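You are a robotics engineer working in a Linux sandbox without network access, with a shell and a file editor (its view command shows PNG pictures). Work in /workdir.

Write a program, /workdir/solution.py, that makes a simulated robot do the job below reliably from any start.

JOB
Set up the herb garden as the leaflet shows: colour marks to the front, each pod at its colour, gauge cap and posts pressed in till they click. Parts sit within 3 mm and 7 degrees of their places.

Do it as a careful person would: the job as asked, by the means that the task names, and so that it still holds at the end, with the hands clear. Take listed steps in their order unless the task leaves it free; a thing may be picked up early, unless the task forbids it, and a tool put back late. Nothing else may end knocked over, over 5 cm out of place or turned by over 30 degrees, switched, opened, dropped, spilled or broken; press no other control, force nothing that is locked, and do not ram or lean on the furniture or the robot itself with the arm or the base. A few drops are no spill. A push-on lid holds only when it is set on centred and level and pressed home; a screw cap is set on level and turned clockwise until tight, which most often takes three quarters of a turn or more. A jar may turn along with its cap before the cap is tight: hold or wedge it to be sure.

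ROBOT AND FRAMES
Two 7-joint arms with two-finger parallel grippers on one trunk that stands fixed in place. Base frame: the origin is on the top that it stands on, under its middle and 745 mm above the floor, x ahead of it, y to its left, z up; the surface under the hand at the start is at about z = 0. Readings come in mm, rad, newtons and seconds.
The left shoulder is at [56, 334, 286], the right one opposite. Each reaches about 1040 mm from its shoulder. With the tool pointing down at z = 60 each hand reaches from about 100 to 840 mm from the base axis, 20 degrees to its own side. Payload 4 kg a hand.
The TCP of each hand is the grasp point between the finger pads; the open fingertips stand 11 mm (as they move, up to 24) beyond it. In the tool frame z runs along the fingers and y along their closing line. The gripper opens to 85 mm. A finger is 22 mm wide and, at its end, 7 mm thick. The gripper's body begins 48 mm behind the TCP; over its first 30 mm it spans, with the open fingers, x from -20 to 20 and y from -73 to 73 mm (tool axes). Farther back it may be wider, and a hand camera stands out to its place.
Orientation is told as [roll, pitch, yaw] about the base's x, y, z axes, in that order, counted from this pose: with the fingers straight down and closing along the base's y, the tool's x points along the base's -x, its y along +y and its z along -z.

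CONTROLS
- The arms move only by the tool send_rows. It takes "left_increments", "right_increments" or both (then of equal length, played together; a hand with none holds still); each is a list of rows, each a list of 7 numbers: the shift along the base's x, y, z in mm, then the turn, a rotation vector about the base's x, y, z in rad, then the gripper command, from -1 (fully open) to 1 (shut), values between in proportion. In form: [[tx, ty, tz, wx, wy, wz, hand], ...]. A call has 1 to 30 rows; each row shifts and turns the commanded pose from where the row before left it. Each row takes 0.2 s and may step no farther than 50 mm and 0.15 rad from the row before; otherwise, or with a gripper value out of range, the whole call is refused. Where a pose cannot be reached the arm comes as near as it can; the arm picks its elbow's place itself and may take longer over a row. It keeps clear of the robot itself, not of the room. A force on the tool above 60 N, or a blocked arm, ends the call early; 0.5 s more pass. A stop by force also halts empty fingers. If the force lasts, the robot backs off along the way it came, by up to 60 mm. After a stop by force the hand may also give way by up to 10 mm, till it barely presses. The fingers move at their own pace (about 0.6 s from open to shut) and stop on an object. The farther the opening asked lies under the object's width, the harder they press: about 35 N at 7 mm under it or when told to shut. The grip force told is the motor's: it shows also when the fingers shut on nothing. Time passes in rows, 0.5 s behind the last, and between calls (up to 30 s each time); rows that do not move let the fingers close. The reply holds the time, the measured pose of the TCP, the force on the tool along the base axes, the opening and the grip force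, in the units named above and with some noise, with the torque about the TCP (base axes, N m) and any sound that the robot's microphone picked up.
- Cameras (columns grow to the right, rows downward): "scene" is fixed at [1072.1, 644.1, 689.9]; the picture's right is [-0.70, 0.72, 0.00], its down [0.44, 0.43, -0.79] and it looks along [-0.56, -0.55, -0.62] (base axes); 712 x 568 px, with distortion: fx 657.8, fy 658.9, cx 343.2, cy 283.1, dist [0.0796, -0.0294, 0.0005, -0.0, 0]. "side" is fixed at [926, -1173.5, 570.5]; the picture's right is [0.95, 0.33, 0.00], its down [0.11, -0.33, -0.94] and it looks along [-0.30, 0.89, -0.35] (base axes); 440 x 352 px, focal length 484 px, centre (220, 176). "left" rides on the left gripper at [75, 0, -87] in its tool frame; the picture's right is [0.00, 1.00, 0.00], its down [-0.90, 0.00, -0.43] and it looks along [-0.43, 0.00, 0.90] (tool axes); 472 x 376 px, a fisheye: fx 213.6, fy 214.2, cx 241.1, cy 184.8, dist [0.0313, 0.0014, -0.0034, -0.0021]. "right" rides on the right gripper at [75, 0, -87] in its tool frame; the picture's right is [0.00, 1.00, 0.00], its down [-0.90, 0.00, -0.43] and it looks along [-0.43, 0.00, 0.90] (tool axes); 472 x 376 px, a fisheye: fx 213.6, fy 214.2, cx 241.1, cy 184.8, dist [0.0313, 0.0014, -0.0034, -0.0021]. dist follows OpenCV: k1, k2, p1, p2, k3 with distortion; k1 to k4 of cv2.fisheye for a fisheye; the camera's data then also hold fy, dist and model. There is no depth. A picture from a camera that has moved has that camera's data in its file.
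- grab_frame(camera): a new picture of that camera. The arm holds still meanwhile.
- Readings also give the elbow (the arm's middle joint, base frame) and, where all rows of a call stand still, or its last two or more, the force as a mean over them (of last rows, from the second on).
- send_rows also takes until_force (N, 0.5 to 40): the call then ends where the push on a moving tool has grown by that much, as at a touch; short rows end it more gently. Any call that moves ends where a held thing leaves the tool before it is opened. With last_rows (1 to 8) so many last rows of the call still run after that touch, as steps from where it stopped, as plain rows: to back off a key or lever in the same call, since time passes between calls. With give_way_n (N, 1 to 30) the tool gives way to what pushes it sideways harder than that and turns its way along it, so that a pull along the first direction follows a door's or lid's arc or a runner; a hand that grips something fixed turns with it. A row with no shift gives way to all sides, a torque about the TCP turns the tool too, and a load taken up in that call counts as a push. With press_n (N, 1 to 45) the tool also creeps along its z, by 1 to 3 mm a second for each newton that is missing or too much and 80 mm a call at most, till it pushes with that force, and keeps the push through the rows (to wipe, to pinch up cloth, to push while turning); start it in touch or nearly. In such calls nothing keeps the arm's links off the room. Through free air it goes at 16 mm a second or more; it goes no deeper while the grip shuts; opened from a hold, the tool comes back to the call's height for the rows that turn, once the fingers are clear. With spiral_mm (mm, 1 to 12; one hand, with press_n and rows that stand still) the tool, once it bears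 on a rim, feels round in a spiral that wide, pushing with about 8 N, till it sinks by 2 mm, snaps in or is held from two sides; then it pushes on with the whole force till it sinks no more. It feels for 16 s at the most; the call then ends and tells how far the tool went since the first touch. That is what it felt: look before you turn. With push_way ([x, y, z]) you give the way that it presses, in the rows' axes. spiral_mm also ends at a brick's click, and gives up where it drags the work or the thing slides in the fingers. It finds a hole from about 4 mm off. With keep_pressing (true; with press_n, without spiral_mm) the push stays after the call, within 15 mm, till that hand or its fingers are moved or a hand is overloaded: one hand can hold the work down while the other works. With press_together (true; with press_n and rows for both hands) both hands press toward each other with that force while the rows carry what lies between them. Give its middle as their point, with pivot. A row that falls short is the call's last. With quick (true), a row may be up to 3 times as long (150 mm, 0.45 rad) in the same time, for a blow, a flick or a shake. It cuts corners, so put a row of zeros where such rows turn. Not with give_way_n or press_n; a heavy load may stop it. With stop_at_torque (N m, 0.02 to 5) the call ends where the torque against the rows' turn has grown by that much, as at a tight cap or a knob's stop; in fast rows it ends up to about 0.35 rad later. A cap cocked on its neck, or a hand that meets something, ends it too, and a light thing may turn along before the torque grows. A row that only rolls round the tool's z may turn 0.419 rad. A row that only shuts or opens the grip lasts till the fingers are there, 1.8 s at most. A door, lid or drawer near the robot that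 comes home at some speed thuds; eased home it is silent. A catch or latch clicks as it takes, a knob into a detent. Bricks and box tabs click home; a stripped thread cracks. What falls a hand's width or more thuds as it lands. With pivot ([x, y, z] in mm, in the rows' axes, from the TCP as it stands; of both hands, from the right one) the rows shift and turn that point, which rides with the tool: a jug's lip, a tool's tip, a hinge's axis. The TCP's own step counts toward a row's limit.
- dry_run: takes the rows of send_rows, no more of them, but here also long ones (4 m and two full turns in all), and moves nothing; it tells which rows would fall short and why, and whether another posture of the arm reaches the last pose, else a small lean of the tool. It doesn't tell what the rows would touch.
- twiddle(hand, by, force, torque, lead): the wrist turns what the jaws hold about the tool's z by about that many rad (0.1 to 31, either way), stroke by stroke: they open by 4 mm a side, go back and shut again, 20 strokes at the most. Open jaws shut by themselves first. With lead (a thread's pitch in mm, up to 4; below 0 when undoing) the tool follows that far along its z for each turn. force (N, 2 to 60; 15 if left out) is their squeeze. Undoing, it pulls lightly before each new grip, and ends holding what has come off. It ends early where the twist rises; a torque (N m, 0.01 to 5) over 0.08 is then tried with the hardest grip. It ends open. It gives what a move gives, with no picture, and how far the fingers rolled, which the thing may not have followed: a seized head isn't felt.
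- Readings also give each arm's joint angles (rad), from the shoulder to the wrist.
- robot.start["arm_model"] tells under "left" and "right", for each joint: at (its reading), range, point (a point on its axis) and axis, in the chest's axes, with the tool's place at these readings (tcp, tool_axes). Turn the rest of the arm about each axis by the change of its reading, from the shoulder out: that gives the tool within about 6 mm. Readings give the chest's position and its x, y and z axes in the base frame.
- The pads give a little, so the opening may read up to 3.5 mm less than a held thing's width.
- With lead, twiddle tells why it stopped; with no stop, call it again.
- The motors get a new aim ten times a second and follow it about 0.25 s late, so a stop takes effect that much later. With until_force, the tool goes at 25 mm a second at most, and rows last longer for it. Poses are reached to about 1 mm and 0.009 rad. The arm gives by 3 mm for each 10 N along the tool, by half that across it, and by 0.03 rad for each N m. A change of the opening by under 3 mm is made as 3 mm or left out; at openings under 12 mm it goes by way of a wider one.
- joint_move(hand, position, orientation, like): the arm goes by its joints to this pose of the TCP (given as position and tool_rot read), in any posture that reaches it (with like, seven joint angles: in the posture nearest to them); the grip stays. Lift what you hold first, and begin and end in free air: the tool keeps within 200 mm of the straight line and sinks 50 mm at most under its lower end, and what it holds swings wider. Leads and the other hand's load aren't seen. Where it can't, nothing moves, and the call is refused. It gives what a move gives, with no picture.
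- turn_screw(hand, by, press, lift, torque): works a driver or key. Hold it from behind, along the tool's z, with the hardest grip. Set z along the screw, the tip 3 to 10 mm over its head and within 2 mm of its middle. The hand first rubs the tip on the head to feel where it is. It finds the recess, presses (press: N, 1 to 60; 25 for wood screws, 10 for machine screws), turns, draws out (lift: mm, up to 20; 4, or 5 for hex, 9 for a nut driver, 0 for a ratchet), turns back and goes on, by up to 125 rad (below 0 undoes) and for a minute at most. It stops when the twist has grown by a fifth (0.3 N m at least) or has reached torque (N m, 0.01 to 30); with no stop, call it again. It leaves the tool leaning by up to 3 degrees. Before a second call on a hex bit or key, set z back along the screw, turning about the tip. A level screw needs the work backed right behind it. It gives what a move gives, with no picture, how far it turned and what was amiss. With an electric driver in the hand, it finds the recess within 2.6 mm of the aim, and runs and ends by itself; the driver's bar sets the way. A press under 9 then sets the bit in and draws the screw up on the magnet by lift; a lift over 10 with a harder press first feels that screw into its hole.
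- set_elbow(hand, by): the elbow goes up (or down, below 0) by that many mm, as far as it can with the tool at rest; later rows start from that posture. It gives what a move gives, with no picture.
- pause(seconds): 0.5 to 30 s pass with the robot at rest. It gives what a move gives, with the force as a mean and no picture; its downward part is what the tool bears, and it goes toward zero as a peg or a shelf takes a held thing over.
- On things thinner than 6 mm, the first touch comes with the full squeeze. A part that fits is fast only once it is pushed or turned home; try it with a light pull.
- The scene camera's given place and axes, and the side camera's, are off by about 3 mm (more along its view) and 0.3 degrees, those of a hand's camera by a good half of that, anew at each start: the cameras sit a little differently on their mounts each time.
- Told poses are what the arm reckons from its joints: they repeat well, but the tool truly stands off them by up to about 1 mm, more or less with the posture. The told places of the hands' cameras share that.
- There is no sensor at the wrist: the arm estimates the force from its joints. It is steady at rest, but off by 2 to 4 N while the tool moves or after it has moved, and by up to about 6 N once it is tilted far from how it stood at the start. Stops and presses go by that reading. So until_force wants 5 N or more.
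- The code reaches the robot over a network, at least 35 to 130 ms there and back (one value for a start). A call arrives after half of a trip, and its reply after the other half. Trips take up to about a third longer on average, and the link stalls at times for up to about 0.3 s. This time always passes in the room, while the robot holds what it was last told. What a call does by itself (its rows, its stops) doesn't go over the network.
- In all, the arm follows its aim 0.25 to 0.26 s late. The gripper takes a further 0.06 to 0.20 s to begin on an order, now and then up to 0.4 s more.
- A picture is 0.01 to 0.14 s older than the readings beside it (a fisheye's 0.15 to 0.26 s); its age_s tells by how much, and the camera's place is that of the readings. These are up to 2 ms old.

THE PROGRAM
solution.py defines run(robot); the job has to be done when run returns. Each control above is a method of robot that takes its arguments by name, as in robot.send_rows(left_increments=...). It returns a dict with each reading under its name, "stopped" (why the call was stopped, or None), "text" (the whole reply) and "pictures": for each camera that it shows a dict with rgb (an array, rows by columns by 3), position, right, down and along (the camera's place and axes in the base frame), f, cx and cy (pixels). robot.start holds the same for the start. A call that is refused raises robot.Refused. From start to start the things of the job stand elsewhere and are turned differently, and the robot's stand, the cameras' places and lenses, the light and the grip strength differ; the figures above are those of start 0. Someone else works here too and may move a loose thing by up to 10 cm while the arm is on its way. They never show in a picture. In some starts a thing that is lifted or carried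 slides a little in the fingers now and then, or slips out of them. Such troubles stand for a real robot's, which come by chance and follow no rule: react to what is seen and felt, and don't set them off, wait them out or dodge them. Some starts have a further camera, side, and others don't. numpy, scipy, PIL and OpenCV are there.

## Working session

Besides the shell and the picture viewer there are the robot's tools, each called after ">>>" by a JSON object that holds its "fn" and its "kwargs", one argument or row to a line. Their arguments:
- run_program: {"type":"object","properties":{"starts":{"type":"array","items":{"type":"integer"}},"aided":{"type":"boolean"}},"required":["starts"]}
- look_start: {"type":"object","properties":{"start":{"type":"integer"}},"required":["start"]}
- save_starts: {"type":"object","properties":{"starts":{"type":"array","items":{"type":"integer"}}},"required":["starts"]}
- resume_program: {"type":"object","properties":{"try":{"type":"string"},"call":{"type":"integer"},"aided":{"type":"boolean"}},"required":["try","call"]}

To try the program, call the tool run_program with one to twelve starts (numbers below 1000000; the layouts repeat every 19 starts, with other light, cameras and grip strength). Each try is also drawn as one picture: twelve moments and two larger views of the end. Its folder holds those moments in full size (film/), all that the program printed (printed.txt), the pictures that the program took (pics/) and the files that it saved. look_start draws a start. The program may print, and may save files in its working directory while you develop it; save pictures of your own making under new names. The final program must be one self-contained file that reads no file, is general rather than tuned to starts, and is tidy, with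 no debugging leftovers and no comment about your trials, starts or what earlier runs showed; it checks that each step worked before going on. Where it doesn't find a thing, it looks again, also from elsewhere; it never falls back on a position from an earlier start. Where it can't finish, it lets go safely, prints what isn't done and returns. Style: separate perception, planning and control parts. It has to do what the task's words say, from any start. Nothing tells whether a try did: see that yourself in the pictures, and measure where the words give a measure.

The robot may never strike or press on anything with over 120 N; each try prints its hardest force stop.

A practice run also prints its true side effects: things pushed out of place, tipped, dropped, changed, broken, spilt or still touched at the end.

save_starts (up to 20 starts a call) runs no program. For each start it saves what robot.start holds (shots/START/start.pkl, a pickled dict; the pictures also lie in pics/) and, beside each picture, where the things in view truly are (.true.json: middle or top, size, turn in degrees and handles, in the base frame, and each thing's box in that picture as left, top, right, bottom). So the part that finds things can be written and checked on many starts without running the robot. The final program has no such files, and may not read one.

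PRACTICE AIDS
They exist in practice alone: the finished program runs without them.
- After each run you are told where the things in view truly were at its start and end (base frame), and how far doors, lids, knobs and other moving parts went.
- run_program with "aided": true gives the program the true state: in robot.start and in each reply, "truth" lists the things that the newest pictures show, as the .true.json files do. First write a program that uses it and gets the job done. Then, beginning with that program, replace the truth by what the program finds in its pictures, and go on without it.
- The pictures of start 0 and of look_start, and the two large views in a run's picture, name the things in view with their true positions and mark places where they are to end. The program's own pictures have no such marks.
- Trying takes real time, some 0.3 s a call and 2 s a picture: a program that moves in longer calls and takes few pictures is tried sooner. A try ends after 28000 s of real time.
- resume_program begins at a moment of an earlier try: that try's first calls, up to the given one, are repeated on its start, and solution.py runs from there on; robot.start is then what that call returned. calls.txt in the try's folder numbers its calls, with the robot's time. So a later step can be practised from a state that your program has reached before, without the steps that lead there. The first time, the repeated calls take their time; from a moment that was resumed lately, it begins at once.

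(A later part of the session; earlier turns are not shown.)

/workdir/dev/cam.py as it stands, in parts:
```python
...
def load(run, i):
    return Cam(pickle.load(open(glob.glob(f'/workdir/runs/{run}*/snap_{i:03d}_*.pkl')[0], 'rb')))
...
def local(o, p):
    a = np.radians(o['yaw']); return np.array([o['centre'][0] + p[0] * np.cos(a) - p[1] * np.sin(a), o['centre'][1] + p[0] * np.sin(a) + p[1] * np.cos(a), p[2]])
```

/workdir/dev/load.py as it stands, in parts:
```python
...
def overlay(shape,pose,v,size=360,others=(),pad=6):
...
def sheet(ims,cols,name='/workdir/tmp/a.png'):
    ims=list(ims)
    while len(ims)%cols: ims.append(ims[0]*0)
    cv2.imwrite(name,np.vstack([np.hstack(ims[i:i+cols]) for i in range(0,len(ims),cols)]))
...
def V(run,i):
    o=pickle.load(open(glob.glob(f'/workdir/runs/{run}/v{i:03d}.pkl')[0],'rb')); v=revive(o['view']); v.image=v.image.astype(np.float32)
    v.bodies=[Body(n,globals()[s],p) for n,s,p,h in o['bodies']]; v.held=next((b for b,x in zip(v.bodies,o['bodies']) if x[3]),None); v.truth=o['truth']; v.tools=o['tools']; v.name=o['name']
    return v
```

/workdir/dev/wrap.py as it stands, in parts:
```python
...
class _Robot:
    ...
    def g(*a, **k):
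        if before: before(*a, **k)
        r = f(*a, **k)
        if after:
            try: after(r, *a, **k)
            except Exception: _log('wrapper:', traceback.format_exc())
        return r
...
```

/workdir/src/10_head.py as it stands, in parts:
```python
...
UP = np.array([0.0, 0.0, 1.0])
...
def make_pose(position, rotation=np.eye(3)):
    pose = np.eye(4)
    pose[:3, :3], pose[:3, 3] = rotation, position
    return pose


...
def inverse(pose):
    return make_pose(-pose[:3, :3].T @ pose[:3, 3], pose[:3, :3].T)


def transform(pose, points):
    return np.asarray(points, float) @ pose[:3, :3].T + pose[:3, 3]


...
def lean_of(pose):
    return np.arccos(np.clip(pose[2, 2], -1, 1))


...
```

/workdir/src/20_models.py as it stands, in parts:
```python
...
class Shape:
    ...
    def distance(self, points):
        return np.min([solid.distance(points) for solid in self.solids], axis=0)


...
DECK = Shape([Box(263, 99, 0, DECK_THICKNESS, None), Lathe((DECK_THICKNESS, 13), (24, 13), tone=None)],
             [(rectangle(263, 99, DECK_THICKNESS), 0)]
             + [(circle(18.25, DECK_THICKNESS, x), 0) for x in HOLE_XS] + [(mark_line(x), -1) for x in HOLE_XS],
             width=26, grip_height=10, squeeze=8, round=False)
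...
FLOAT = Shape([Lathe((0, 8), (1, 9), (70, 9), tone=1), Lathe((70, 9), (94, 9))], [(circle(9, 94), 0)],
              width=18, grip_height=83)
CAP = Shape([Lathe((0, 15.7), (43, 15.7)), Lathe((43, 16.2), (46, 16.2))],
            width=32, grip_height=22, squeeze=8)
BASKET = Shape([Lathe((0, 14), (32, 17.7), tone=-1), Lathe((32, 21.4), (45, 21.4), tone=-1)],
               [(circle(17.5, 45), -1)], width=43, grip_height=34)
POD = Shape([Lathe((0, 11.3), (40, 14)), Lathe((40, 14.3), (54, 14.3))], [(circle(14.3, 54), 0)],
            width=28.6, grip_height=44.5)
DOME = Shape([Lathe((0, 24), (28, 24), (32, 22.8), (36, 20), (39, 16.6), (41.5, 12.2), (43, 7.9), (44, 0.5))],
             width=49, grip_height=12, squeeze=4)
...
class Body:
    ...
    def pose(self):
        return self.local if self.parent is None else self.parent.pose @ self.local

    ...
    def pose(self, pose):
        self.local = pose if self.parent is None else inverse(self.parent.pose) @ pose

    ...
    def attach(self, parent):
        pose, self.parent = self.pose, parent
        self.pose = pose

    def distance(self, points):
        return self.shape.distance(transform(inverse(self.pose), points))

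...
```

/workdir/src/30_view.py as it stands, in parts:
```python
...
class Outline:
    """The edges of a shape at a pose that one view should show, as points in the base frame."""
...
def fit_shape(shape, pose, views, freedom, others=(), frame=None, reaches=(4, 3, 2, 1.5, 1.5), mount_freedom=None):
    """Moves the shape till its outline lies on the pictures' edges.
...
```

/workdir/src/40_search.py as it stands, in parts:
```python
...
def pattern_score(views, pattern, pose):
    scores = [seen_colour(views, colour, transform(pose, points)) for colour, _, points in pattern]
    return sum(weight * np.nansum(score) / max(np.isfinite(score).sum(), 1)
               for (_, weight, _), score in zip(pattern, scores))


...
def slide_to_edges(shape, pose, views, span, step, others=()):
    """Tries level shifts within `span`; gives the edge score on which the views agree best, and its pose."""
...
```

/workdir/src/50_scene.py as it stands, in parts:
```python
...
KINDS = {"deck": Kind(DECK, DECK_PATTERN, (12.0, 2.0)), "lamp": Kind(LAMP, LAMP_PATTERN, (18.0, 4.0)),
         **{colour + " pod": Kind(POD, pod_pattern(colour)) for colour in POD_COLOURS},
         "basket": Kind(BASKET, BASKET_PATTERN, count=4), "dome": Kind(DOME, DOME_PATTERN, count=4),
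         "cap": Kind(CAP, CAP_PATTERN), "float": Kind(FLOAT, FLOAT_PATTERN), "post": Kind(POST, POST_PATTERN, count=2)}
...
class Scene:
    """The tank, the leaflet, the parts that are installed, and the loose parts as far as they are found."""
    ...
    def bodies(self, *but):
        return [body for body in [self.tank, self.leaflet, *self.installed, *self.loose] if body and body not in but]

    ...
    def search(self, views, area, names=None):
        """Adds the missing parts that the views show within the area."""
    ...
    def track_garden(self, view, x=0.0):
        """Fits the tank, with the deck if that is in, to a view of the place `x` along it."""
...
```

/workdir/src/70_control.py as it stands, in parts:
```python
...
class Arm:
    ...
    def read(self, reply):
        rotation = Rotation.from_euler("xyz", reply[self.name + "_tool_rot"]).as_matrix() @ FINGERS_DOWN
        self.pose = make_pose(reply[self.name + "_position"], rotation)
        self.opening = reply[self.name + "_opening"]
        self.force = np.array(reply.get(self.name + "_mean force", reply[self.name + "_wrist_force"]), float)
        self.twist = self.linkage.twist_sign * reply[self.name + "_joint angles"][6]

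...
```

```bash
cd /workdir; L=runs/008_start0/log.txt; sed -n '415,423p;444,454p;477,485p;507,515p;536,570p;653,663p' $L | cut -c1-300 | sed 's/STOP stopped in row[^{]*/STOP /; s/w\[0. 0. 0.\] //' | cut -c1-220; tail -3 $L | head -1 | cut -c1-900
```

```text
  garden 0.71/399 [530.8 -12.5  -0.2] yaw -164.89 tilt [1. 1.]
   #307 t375.9 l n3 d[ 0.  -0.5 -5. ] w[ 0. -0.  0.]  -> [631.4, 15.1, 128.0] F[1.2 0.9 1.2] o47.2/5.1  
    part in tank frame [-104.1   -0.2   95.8] yaw 150.10 tilt [ 2. -4.] 0.25498847984043677
   #308 t378.1 l n7 d[  0.   0. -30.] {'until_force': 8.0} -> [631.8, 14.5, 105.1] F[-0.1 -1.1  0.5] o48.0/11.4 TOUCH 
    part in tank frame [-104.3    0.3   72.9] yaw 150.10 tilt [3. 0.] True
   #309 t386.1 l n3 d[0. 0. 0.] {'press_n': 10.0, 'spiral_mm': 4} -> [634.2, 16.2, 94.5] F[ 0.4 -0.4  6.6] o48.0/11.5 STOP {'the left tool went since the first tou
    part in tank frame [-106.7   -0.7   62.3] yaw 149.81 tilt [-9.  1.] 
  pic 75 left #310
   #311 t387.2 l n1 d[0. 0. 0.]  -> [634.2, 16.2, 94.4] F[-0.7 -0.7 -1. ] o58.8/0.0  
  garden 0.68/569 [530.1 -12.3  -0.2] yaw -164.89 tilt [1. 1.]
   #327 t405.9 l n3 d[-0.6  0.2 -5. ] w[-0.  0. -0.]  -> [575.2, -0.3, 129.2] F[ 0.2 -0.4 -0.6] o47.6/8.7  
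   #328 t406.9 l n2 d[0.  0.3 0.3] w[  1. -13.   2.]  -> [575.0, -0.3, 130.5] F[-0.6 -0.4 -1.1] o47.6/8.5  
   #329 t407.9 l n2 d[ 0.1  0.4 -0.6] w[-0.  0.  0.]  -> [575.7, 0.8, 129.1] F[-0.8 -0.7 -0.2] o47.6/8.8  
   #330 t408.9 l n2 d[-0.4 -0.4  0.4] w[-0. -0.  0.]  -> [574.9, -0.3, 130.2] F[-0.4 -0.4 -0.5] o47.6/8.6  
    part in tank frame [-46.6   0.5  97.5] yaw 149.88 tilt [ 0. -4.] 0.6249290566826284
   #331 t411.2 l n7 d[  0.   0. -30.] w[ 0. -0.  0.] {'until_force': 8.0} -> [576.0, -0.3, 106.1] F[-0.1 -1.  -0.1] o48.8/12.7 TOUCH 
    part in tank frame [-47.7   0.8  73.4] yaw 149.88 tilt [ 0. -4.] True
   #332 t428.4 l n3 d[0. 0. 0.] w[ 0. -0.  0.] {'press_n': 10.0, 'spiral_mm': 4} -> [576.6, -3.7, 91.4] F[-0.3 -0.   5.8] o48.0/13.5  {'the left tool went since the first touch': [0.8, -3.3, -14.7]}
    part in tank frame [-47.9   4.3  58.7] yaw 149.08 tilt [17. -6.] 
  pic 80 left #333
  garden 0.76/520 [531.  -15.4  -0.4] yaw -164.94 tilt [1. 1.]
   #351 t450.1 l n3 d[ 0.8 -3.1 -5.2] w[ 0. -0. -1.]  -> [485.8, -27.4, 129.9] F[ 0.4 -0.2 -0.8] o47.2/5.6  
    part in tank frame [47.5  0.  96.5] yaw 164.94 tilt [-5. -1.] 0.45630278933419754
   #352 t452.4 l n7 d[  0.   0. -30.] {'until_force': 8.0} -> [486.1, -27.6, 105.6] F[ 1.4 -1.  -1.2] o47.6/11.2 TOUCH 
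    part in tank frame [47.2  0.3 72.2] yaw 164.94 tilt [-3. -1.] True
   #353 t470.2 l n3 d[0. 0. 0.] {'press_n': 10.0, 'spiral_mm': 4} -> [486.7, -29.6, 91.2] F[0.3 0.9 6.4] o48.0/21.0  {'the left tool went since the first touch': [0.4, -1.4, -12.8]}
    part in tank frame [46.6  2.3 57.8] yaw 164.83 tilt [11.  1.] 
  pic 85 left #354
   #355 t471.9 l n1 d[0. 0. 0.]  -> [486.5, -29.7, 91.1] F[-0.3  1.4 -1.1] o58.4/0.0  
  garden 0.68/446 [531.5 -17.4  -0.5] yaw -164.51 tilt [1. 1.]
   #373 t494.7 l n3 d[ 0.7 -2.8 -5.1] w[0. 0. 8.]  -> [430.9, -44.3, 129.0] F[-0.9  1.3 -0.5] o47.2/5.2  
   #374 t495.7 l n2 d[ 0.2 -0.6  0.8]  -> [431.6, -44.7, 130.4] F[-1.   0.2 -0.9] o47.2/5.7  
   #375 t496.7 l n2 d[-0.3 -0.3 -0.2]  -> [430.7, -45.4, 129.9] F[-0.6  0.4 -0.8] o47.2/5.1  
    part in tank frame [104.5   0.1  96.8] yaw 119.59 tilt [1. 5.] 0.48642055615691837
   #376 t499.4 l n7 d[  0.   0. -30.] w[-0. -0. -0.] {'until_force': 8.0} -> [429.9, -45.8, 102.0] F[-0.8 -0.4  5.6] o48.0/12.0  
    part in tank frame [105.5   0.3  68.9] yaw 119.47 tilt [-2.  3.] False
  pic 90 left #377
   #378 t500.9 l n1 d[0. 0. 0.] w[-0. -0. -0.]  -> [429.8, -45.5, 101.7] F[ 0.8 -0.3  0.6] o58.8/0.1  
  garden 0.95/212 [527.5 -18.9  -0.5] yaw -164.35 tilt [2. 1.]
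   #394 t519.6 l n3 d[-3.9 -1.  -5. ] w[2. 0. 3.]  -> [668.2, 22.1, 232.5] F[-0.1  0.6  0.2] o18.4/25.6  
   #395 t520.6 l n2 d[ 0.2 -0.6  0. ]  -> [668.3, 22.2, 232.4] F[0.  0.6 0.2] o18.4/25.1  
   #396 t521.6 l n2 d[ 0.1 -0.7  0.1] w[-0. -0. -0.]  -> [668.9, 21.8, 232.0] F[-0.3  0.1 -0.2] o18.4/25.7  
   #397 t522.6 l n2 d[-0.3 -0.4  0.4] w[ 0.  0. -0.]  -> [668.2, 21.1, 232.3] F[-0.3  0.8 -0.8] o18.4/25.7  
    part in tank frame [-148.1    0.1   72.8] yaw 149.48 tilt [3. 1.] 0.3296169776880543
   #398 t524.4 l n6 d[  0.   0. -26.] w[-0.  0.  0.] {'until_force': 8.0} -> [668.9, 20.8, 212.3] F[-1.1  1.3  6.7] o18.4/25.5  
    part in tank frame [-149.     0.8   52.8] yaw 149.48 tilt [ 5. -1.] False
  pic 95 left #399
   #400 t525.9 l n1 d[0. 0. 0.] w[-0.  0.  0.]  -> [668.7, 20.9, 212.2] F[-0.3  0.7  0.2] o26.8/0.1  
   #401 t527.5 l n5 d[ 0.  0. 64.] w[-0.  0.  0.]  -> [668.4, 21.1, 270.3] F[-1.3 -0.5 -0.2] o26.8/0.0  
   #402 t528.5 l n1 d[0. 0. 0.] w[-0.  0.  0.]  -> [668.3, 20.9, 270.6] F[-1.  -0.5  0.1] o0.0/28.0  
   #403 t529.7 l n3 d[ -2.3   3.7 -16.2] w[-0. -0. -0.]  -> [666.7, 24.3, 255.0] F[-0.5  0.  -0.5] o0.0/28.0  
   #404 t531.0 l n3 d[  0.   0. -14.] w[-0. -0. -0.] {'until_force': 8.0} -> [667.3, 25.0, 253.1] F[-1.3 -0.1  0. ] o0.0/27.8 TOUCH 
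   #405 t531.8 l n1 d[ 0.   0.  -0.8] w[-0. -0. -0.]  -> [666.3, 24.4, 253.2] F[-1.2  0.1  1.1] o0.0/28.5  
   #406 t532.6 l n1 d[ 0.   0.  -0.8] w[-0. -0. -0.]  -> [666.4, 24.4, 253.2] F[-1.2  0.3  2.5] o0.0/27.7  
   #407 t533.4 l n1 d[ 0.   0.  -0.8] w[-0. -0. -0.]  -> [666.4, 24.3, 253.1] F[-1.3  0.3  3.6] o0.0/24.6  
   #408 t534.2 l n1 d[ 0.   0.  -0.8] w[-0. -0. -0.]  -> [666.4, 24.3, 253.1] F[-1.2  0.3  3.5] o0.0/24.9  
   #409 t535.0 l n1 d[ 0.   0.  -0.8] w[-0. -0. -0.]  -> [666.5, 24.2, 253.1] F[-1.4  0.3  4.5] o0.0/24.8  
   #410 t535.8 l n1 d[ 0.   0.  -0.8] w[-0. -0. -0.]  -> [666.0, 24.7, 253.1] F[-1.4  0.3  5.2] o0.0/24.0  
   #411 t536.6 l n1 d[ 0.   0.  -0.8] w[-0. -0. -0.]  -> [666.7, 24.3, 253.0] F[-1.6  0.   7. ] o0.0/24.7  
   #412 t537.4 l n1 d[ 0.   0.  -0.8] w[-0. -0. -0.]  -> [666.7, 24.3, 253.0] F[-1.6  0.   6.9] o0.0/24.5  
   #413 t538.1 l n1 d[ 0.   0.  -0.8] w[-0. -0. -0.]  -> [666.6, 24.6, 253.0] F[-1.8  0.3  8.1] o0.0/24.6  
   #414 t538.9 l n1 d[ 0.   0.  -0.8] w[-0. -0. -0.]  -> [667.0, 24.4, 253.0] F[-1.7  0.7  9.2] o0.0/24.8  
   #415 t539.8 l n1 d[ 0.   0.  -0.8] w[-0. -0. -0.]  -> [667.3, 24.5, 252.9] F[-1.2  0.5 10.3] o0.0/25.2  
   #416 t540.5 l n1 d[ 0.   0.  -0.8] w[-0. -0. -0.]  -> [667.2, 23.7, 252.8] F[-1.3  0.3 11.4] o0.0/25.0  
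   #417 t541.4 l n1 d[ 0.   0.  -0.8] w[-0. -0. -0.]  -> [667.1, 23.6, 252.8] F[-1.1  0.4 11.2] o0.0/24.8  
   #418 t542.1 l n1 d[ 0.   0.  -0.8] w[-0. -0. -0.]  -> [667.7, 23.5, 252.8] F[-1.2  0.3 12.7] o0.0/24.6  
   #419 t543.0 l n1 d[ 0.   0.  -0.8] w[-0. -0. -0.]  -> [668.0, 23.9, 252.6] F[-0.9  0.3 13.9] o0.0/25.0  
   #420 t543.8 l n1 d[ 0.   0.  -0.8] w[-0. -0. -0.]  -> [667.0, 24.5, 251.8] F[-2.4  1.5 14.2] o0.0/25.0  {'heard': 'snap'}
   #421 t544.5 l n1 d[ 0.   0.  -0.8] w[-0. -0. -0.]  -> [667.0, 24.5, 251.8] F[-2.6  1.5 14.5] o0.0/25.2  
   #422 t545.3 l n1 d[ 0.   0.  -0.8] w[-0. -0. -0.]  -> [667.0, 24.5, 251.8] F[-3.4  1.4 15.5] o0.0/24.4  
   #423 t546.1 l n1 d[ 0.   0.  -0.8] w[-0. -0. -0.]  -> [667.0, 24.5, 251.8] F[-3.6  1.5 16.8] o0.0/24.9  
   #424 t546.9 l n1 d[ 0.   0.  -0.8] w[-0. -0. -0.]  -> [667.0, 24.5, 251.8] F[-2.8  2.  17.9] o0.0/24.9  
   #425 t547.7 l n1 d[ 0.   0.  -0.8] w[-0. -0. -0.]  -> [667.0, 24.5, 251.7] F[-4.   1.8 19.1] o0.0/25.5  
  garden 0.00/0 [527.3 -18.3  -0.5] yaw -164.39 tilt [2. 1.]
   #495 t621.8 r n3 d[ 0.1 -0.3 -4.9] w[ 0. -1.  1.]  -> [527.7, -18.1, 251.1] F[ 0.6  0.6 -2. ] o48.0/34.5  
    part in tank frame [  0.3  -0.1 227.9] yaw 179.90 tilt [-1. -1.] 0.38991182432324795
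   #496 t623.4 r n4 d[  0.   0. -18.] {'until_force': 8.0} -> [529.2, -18.0, 237.9] F[ 3.2 -0.7  0.6] o48.0/34.5 TOUCH 
    part in tank frame [ -1.2   0.3 214.7] yaw 179.90 tilt [-3. -3.] True
  pic 105 right #497
   #498 t624.9 r n1 d[0. 0. 0.]  -> [527.8, -18.1, 238.4] F[ 2.4 -0.2  0.8] o57.6/0.0  
   #499 t626.1 r n3 d[ 0.  0. 39.]  -> [527.8, -17.8, 277.0] F[ 1.3  0.1 -0.6] o57.6/0.0  
   #500 t627.1 r n2 d[ 0.  0. 15.]  -> [527.6, -17.8, 292.8] F[ 1.1 -0.2 -0.6] o85.2/0.0  
  pic 106 right #501
 truth: tank [528.0, -18.0, 35.0] -164.0; planting deck [-1.   0.3] z[62.0, 86.0] tilt0; level float [-0.3 -1. ] z[6.0, 100.0] tilt0; pod basket [-104.5    1.9] z[38.0, 83.0] tilt0; basil pod [-104.5    1.9] z[41.0, 95.0
 truth: tank [528.0, -18.0, 35.0] -164.0; planting deck [-1.   0.3] z[62.0, 86.0] tilt0; level float [-0.3 -1. ] z[6.0, 100.0] tilt0; pod basket [-104.5    1.9] z[38.0, 83.0] tilt0; basil pod [-104.5    1.9] z[41.0, 95.0] tilt0; pod dome [-104.5    1.9] z[70.0, 114.0] tilt0; pod basket [-46.6   0.9] z[38.0, 83.0] tilt0; chive pod [-46.6   0.9] z[41.0, 95.0] tilt0; pod dome [-46.6   0.9] z[70.0, 114.0] tilt0; pod basket [45.6 -0.6] z[38.0, 83.0] tilt0; dill pod [45.6 -0.6] z[41.0, 95.0] tilt0; pod dome [45.6 -0.6] z[70.0, 114.0] tilt0; pod basket [102.9  -0.4] z[38.0, 83.0] tilt0; chilli pod [102.6  -1.3] z[41.0, 95.0] tilt0; pod dome [101.9  -0.1] z[70.0, 114.0] tilt0; grow lamp [ 1.  -0.3] z[215.0, 235.0] tilt0
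```

View /workdir/runs/008_start0/film.png

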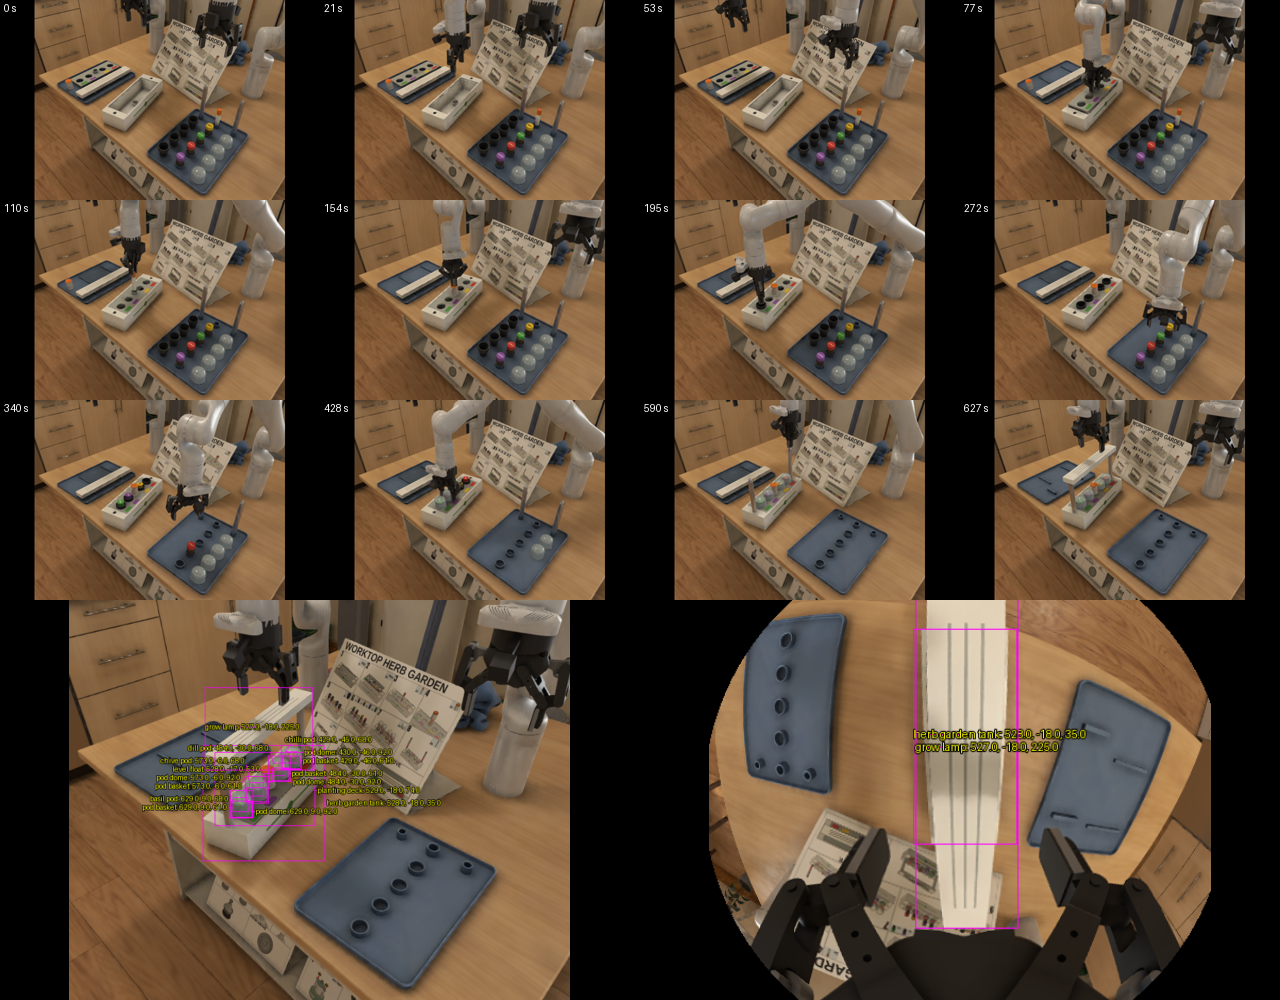

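```bash
cd /workdir; cat > dev/t2.py <<'E'
exec(open('dev/load.py').read())
import re
run='008_start0'; L=open(f'runs/{run}/log.txt').read().split('== ')[1:]
ims=[]
Z={'float':6,'cap':70,'basket':38,'dome':70,'post':51.5,'lamp':215,'deck':62}
for blk in L:
    name=re.search("name='([^']*)'",blk).group(1); x=float(re.search("x=([-0-9.]*)",blk).group(1)); n=int(re.findall(r'pic (\d+)',blk)[-1])
    v=V(run,n); sc=Scene(); sc.tank=v.bodies[0]; sc.leaflet=v.bodies[1]
    ins=[b for b in v.bodies[2:] if sc.tank.distance(b.pose[:3,3]*[1,1,0]+UP*30)<0]; 
    for b in ins: b.attach(sc.tank)
    sc.installed=ins; part=ins[-1]; g=sc.track_garden(v,x)
    part.local[2,3]=Z.get(name,41); others=[b for b in sc.bodies(part) if b.shape is not DECK and not (part.shape in(CAP,) and b.shape is FLOAT) and not(part.shape is DOME and b.shape in(POD,BASKET))]
    if name=='deck': others=[]
    fr=make_pose(transform(part.pose,UP*part.shape.height))
    f=fit_shape(part.shape,part.pose,[v],(.4,.4,3,.02,.02,1e-6 if part.shape.round else .003),others,fr,reaches=(5,3,2,1.5))
    d=inverse(part.pose)@f.pose; es=slide_to_edges(part.shape,f.pose,[v],1,1,others)[0]; o=Outline(part.shape,f.pose,v,others)
    print(name,f'garden {g.support:.2f}/{g.count} part {f.support:.2f}/{f.count} share {o.share:.2f} edge {es:.2f} top moved',(transform(d,UP*part.shape.height)-UP*part.shape.height).round(1),f'lean {lean_of(d):.3f} col {pattern_score([v],KINDS[name].pattern,f.pose):.2f}')
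    ims.append(overlay(part.shape,f.pose,v,300,others,pad=25))
sheet(ims,6)
E
python dev/t2.py
```

```text
deck garden 0.78/989 part 0.90/492 share 0.93 edge 0.66 top moved [-0.1  0.5  0.3] lean 0.004 col 1.06
float garden 0.87/937 part 0.88/57 share 0.74 edge 0.55 top moved [0.2 0.2 0.5] lean 0.003 col 0.96
cap garden 0.89/912 part 0.93/69 share 1.00 edge 0.53 top moved [ 0.1 -0.2 -1.7] lean 0.006 col 0.47
basket garden 0.82/640 part 0.77/103 share 0.91 edge 0.74 top moved [-0.2  0.  -0.6] lean 0.002 col 0.87
basket garden 0.84/770 part 0.51/103 share 0.89 edge 0.61 top moved [ 0.2 -0.2 -0.4] lean 0.004 col 0.96
basket garden 0.81/772 part 0.65/89 share 0.77 edge 0.63 top moved [ 0.2 -0.3 -0.9] lean 0.004 col 0.93
basket garden 0.84/639 part 0.76/103 share 0.89 edge 0.65 top moved [ 0.3 -0.2 -0.6] lean 0.003 col 0.96
green pod garden 0.74/559 part 0.90/80 share 0.80 edge 0.63 top moved [ 0.2 -0.2 -0.5] lean 0.003 col 0.85
purple pod garden 0.81/753 part 0.95/62 share 0.62 edge 0.69 top moved [ 0.4 -0.3 -1. ] lean 0.002 col 0.99
yellow pod garden 0.81/708 part 0.98/82 share 0.81 edge 0.74 top moved [0.1 0.  0.1] lean 0.002 col 1.00
red pod garden 0.83/615 part 0.89/81 share 0.81 edge 0.66 top moved [ 0.2 -0.2  1.1] lean 0.002 col 0.91
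dome garden 0.78/555 part 0.49/67 share 1.00 edge 0.41 top moved [0.1 0.  1.3] lean 0.010 col 0.14
dome garden 0.81/745 part 0.88/72 share 1.00 edge 0.48 top moved [-0.  -0.2  4. ] lean 0.011 col 0.44
dome garden 0.73/689 part 0.82/60 share 0.85 edge 0.47 top moved [0.1 0.  3.6] lean 0.010 col 0.56
dome garden 0.80/583 part 0.53/62 share 1.00 edge 0.40 top moved [-0.   0.1  0.8] lean 0.011 col 0.37
post garden 0.93/343 part 0.75/53 share 0.95 edge 0.40 top moved [-0.  -0.1 -0.4] lean 0.001 col 0.56
post garden 0.81/395 part 0.62/60 share 0.94 edge 0.32 top moved [ 0.1 -0.1  1.9] lean 0.005 col 0.56
lamp garden 0.89/295 part 0.80/383 share 0.75 edge 0.62 top moved [-0.  -0.9  3.8] lean 0.010 col 0.87
```

```bash
cd /workdir && wc -l src/*.py dev/*.py && cat src/10_head.py src/20_models.py
```

```text
   118 src/10_head.py
   141 src/20_models.py
   247 src/30_view.py
   149 src/40_search.py
   172 src/50_scene.py
   242 src/60_plan.py
   139 src/70_control.py
   218 src/80_job.py
    38 dev/base.py
    64 dev/cam.py
    16 dev/dims.py
     7 dev/ed.py
    38 dev/ex1.py
    51 dev/ex2.py
    23 dev/ex3.py
    30 dev/ex4.py
    33 dev/load.py
    14 dev/mont.py
    31 dev/plan_test.py
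    23 dev/scan_test.py
    22 dev/t1.py
    19 dev/t2.py
   108 dev/wrap.py
  1943 total
"""Assembles the worktop herb garden in the leaflet's order.

Sections: geometry, models (parts and hand), perception, planning, control, job.
Units are mm, rad and N. A pose is a 4 x 4 matrix in the base frame. A part's
frame has its origin in the middle of its underside and z upward; the front of
the tank and of the deck is their -y side.
"""
import copy
from dataclasses import dataclass, field
from itertools import permutations, product

import cv2
import numpy as np
from scipy import ndimage
from scipy.spatial.transform import Rotation

# ---------------------------------------------------------------------------
# Geometry
# ---------------------------------------------------------------------------

UP = np.array([0.0, 0.0, 1.0])
FINGERS_DOWN = np.diag([-1.0, 1.0, -1.0])


def unit(v):
    return v / (np.linalg.norm(v, axis=-1, keepdims=True) + 1e-12)


def wrap(angle):
    return (angle + np.pi) % (2 * np.pi) - np.pi


def turn(vector):
    return Rotation.from_rotvec(vector).as_matrix()


def turn_between(first, second):
    """Rotation vector that takes the orientation `first` to `second`."""
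    return Rotation.from_matrix(second[:3, :3] @ first[:3, :3].T).as_rotvec()


def make_pose(position, rotation=np.eye(3)):
    pose = np.eye(4)
    pose[:3, :3], pose[:3, 3] = rotation, position
    return pose


def level_pose(x, y, z, yaw=0.0):
    return make_pose([x, y, z], turn(UP * yaw))


def inverse(pose):
    return make_pose(-pose[:3, :3].T @ pose[:3, 3], pose[:3, :3].T)


def transform(pose, points):
    return np.asarray(points, float) @ pose[:3, :3].T + pose[:3, 3]


def shifted(pose, offset):
    return make_pose(pose[:3, 3] + offset, pose[:3, :3])


def yaw_of(pose):
    return np.arctan2(pose[1, 0], pose[0, 0])


def lean_of(pose):
    return np.arccos(np.clip(pose[2, 2], -1, 1))


def lattice(*axes):
    """All combinations of the given coordinates, one point a row."""
    return np.stack(np.meshgrid(*axes, indexing="ij"), -1).reshape(-1, len(axes)).astype(float)


def circle(radius, z, x=0.0, y=0.0, count=48):
    angle = np.arange(count) * 2 * np.pi / count
    return np.stack([x + radius * np.cos(angle), y + radius * np.sin(angle), np.full(count, float(z))], 1)


def rectangle(length, width, z, x=0.0, y=0.0):
    return np.array([[x + a * length / 2, y + b * width / 2, z] for a, b in ((1, -1), (1, 1), (-1, 1), (-1, -1))])


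def outside_distance(excess):
    """Signed distance from how far a point exceeds a solid's extents (last axis)."""
    return np.linalg.norm(np.maximum(excess, 0), axis=-1) + np.minimum(excess.max(-1), 0)


class Box:
    """A cuboid. `tone` is +1 for things lighter than what is round them, -1 for darker ones."""

    def __init__(self, length, width, bottom, top, tone=0):
        self.middle = np.array([0, 0, (bottom + top) / 2])
        self.half = np.array([length, width, top - bottom]) / 2
        self.vertices = self.middle + self.half * lattice((-1, 1), (-1, 1), (-1, 1))
        self.tone = tone

    def distance(self, points):
        return outside_distance(np.abs(points - self.middle) - self.half)


class Lathe:
    """A convex solid of revolution, from (height, radius) pairs."""

    def __init__(self, *profile, tone=0):
        self.heights, self.radii = np.array(profile, float).T
        self.vertices = np.vstack([circle(radius, z) for z, radius in profile])
        self.tone = tone

    def distance(self, points):
        z = points[..., 2]
        radial = np.hypot(points[..., 0], points[..., 1]) - np.interp(z, self.heights, self.radii)
        axial = np.maximum(self.heights[0] - z, z - self.heights[-1])
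        return outside_distance(np.stack([radial, axial], -1))


# ---------------------------------------------------------------------------
# Models: the parts
# ---------------------------------------------------------------------------

@dataclass
class Shape:
    """Convex solids, and closed lines that show on their top faces, each with its inside's tone."""
    solids: list
    lines: list = field(default_factory=list)
    width: float = 0.0          # across the jaws
    grip_height: float = 0.0    # the fingertips reach down to here
    squeeze: float = 3.0        # the jaws are asked for this much under the width
    round: bool = True

    def __post_init__(self):
        self.vertices = np.vstack([solid.vertices for solid in self.solids])
        self.height = self.vertices[:, 2].max()
        self.middle = UP * self.height / 2
        self.radius = np.linalg.norm(self.vertices - self.middle, axis=1).max()

    def distance(self, points):
        return np.min([solid.distance(points) for solid in self.solids], axis=0)


def mark_line(x):
    corners = [circle(5, DECK_THICKNESS, x + 13.5 * a, MARK_Y + 3 * b, 16) for a, b in lattice((-1, 1), (-1, 1))]
    corners = np.vstack(corners)
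    return corners[cv2.convexHull(corners[:, :2].astype(np.float32), returnPoints=False)[:, 0]]


TANK_HEIGHT = 70.0
TANK_FLOOR = 4.0
LEDGE_HEIGHT = 62.0
POST_XS = (-148.5, 148.5)
DECK_THICKNESS = 8.0
HOLE_XS = (-104.0, -47.0, 47.0, 104.0)
MARK_Y = -37.0
TRAY_FLOOR = 4.0

TANK = Shape([Box(330, 112, 0, TANK_HEIGHT, 1)],
             [(rectangle(330, 112, TANK_HEIGHT), 1), (rectangle(264, 100, TANK_HEIGHT), -1)]
             + [(circle(6.6, TANK_HEIGHT, x), -1) for x in POST_XS], round=False)
DECK = Shape([Box(263, 99, 0, DECK_THICKNESS, None), Lathe((DECK_THICKNESS, 13), (24, 13), tone=None)],
             [(rectangle(263, 99, DECK_THICKNESS), 0)]
             + [(circle(18.25, DECK_THICKNESS, x), 0) for x in HOLE_XS] + [(mark_line(x), -1) for x in HOLE_XS],
             width=26, grip_height=10, squeeze=8, round=False)
GARDEN = Shape(TANK.solids, [line for line in TANK.lines if line is not TANK.lines[1]]
               + [(loop + UP * LEDGE_HEIGHT, tone) for loop, tone in DECK.lines], round=False)
FLOAT = Shape([Lathe((0, 8), (1, 9), (70, 9), tone=1), Lathe((70, 9), (94, 9))], [(circle(9, 94), 0)],
              width=18, grip_height=83)
CAP = Shape([Lathe((0, 15.7), (43, 15.7)), Lathe((43, 16.2), (46, 16.2))],
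            width=32, grip_height=22, squeeze=8)
BASKET = Shape([Lathe((0, 14), (32, 17.7), tone=-1), Lathe((32, 21.4), (45, 21.4), tone=-1)],
               [(circle(17.5, 45), -1)], width=43, grip_height=34)
POD = Shape([Lathe((0, 11.3), (40, 14)), Lathe((40, 14.3), (54, 14.3))], [(circle(14.3, 54), 0)],
            width=28.6, grip_height=44.5)
DOME = Shape([Lathe((0, 24), (28, 24), (32, 22.8), (36, 20), (39, 16.6), (41.5, 12.2), (43, 7.9), (44, 0.5))],
             width=49, grip_height=12, squeeze=4)
POST = Shape([Lathe((0, 5.5), (1, 6), (20, 6), tone=-1), Lathe((20, 9), (164, 9)), Lathe((164, 6), (172, 6), (176, 4))],
             width=18, grip_height=134, squeeze=8)
LAMP = Shape([Box(324, 48, 0, 20, 1)], [(rectangle(324, 48, 20), 1)], width=48, grip_height=3, squeeze=8, round=False)
LEAFLET_LEAN = 0.48
LEAFLET = Shape([Box(430, 304, -3, 0, 1)], round=False)


class Body:
    """A thing in the room. It rides with its parent, which is another body or a hand."""

    def __init__(self, name, shape, pose):
        self.name, self.shape = name, shape
        self.parent, self.local = None, pose

    @property
    def pose(self):
        return self.local if self.parent is None else self.parent.pose @ self.local

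    @pose.setter
    def pose(self, pose):
        self.local = pose if self.parent is None else inverse(self.parent.pose) @ pose

    @property
    def middle(self):
        return transform(self.pose, self.shape.middle)

    def attach(self, parent):
        pose, self.parent = self.pose, parent
        self.pose = pose

    def distance(self, points):
        return self.shape.distance(transform(inverse(self.pose), points))

    def hides(self, points, eye):
        """Which of the points lie behind this body."""
        span = np.linalg.norm(eye - points, axis=1)
        sight, offset = unit(eye - points), self.middle - points
        nearest = (offset * sight).sum(1)
        hidden = np.linalg.norm(offset - sight * nearest[:, None], axis=1) < self.shape.radius + 2
        if hidden.any():
            steps = nearest[hidden, None] + self.shape.radius * np.linspace(-1, 1, 28)
            rays = points[hidden, None] + sight[hidden, None] * np.clip(steps, 4, span[hidden, None])[..., None]
            hidden[hidden] = self.distance(rays).min(1) < 1.0
        return hidden


# ---------------------------------------------------------------------------
# Models: the hand, in its tool frame
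# ---------------------------------------------------------------------------

FULL_OPENING = 85.0
PAD_HALF_WIDTH = 11.0
WRIST_LENGTH = 310.0
UPPER_ARM, FOREARM, LINK_RADIUS = 421.0, 314.0, 48.0


def tip_depth(opening):
    """How far the fingertips stand beyond the TCP."""
    return np.sqrt(57.0 ** 2 - (opening / 2 - 5.5) ** 2) - 32.7


def hand_blocks(opening):
    """The corners of the convex pieces of the hand that its own camera sees."""
    gap, tip = opening / 2, tip_depth(opening)
    pieces = [np.vstack([lattice((-11, 11), (gap, gap + 7.5), (tip,)),
                         lattice((-11, 11), (gap, gap + 14.5), (tip - 5, tip - 40))]),
              np.vstack([lattice((-15, 15), (gap + 2, gap + 22), (tip - 37,)),
                         lattice((-20, 20), (gap, gap + 33), (tip - 46,)), lattice((-20, 20), (6, 74), (-85,))])]
    return pieces + [piece * [1, -1, 1] for piece in pieces] + [lattice((-20, 20), (-30, 30), (-54, -90))]


def hand_balls(opening):
    """The hand and the wrist as balls: rows of x, y, z and radius."""
    gap, tip = opening / 2, tip_depth(opening)
    side = np.vstack([lattice((-11, 0, 11), (gap, gap + 7.5), (tip, tip - 12, tip - 26), (0,)),
                      lattice((-11, 0, 11), (gap + 14,), (tip - 5, tip - 18, tip - 32), (0,)),
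                      [[0, gap + 17, tip - 52, 15], [0, gap / 2 + 36, tip / 2 - 66, 15], [0, 53, -80, 15],
                       [0, gap / 2 + 12, -60, 20], [0, 18, -72, 24], [60, 28, -158, 24]]])
    middle = [[0, 0, -115, 41], [-42, 0, -103, 26], [82, 0, -101, 23], [55, 0, -117, 12], [60, 0, -158, 24]]
    wrist = [[0, 0, z, 46] for z in np.linspace(-160, -WRIST_LENGTH - 20, 5)]
    return np.vstack([side, side * [1, -1, 1, 1], middle, wrist])
```

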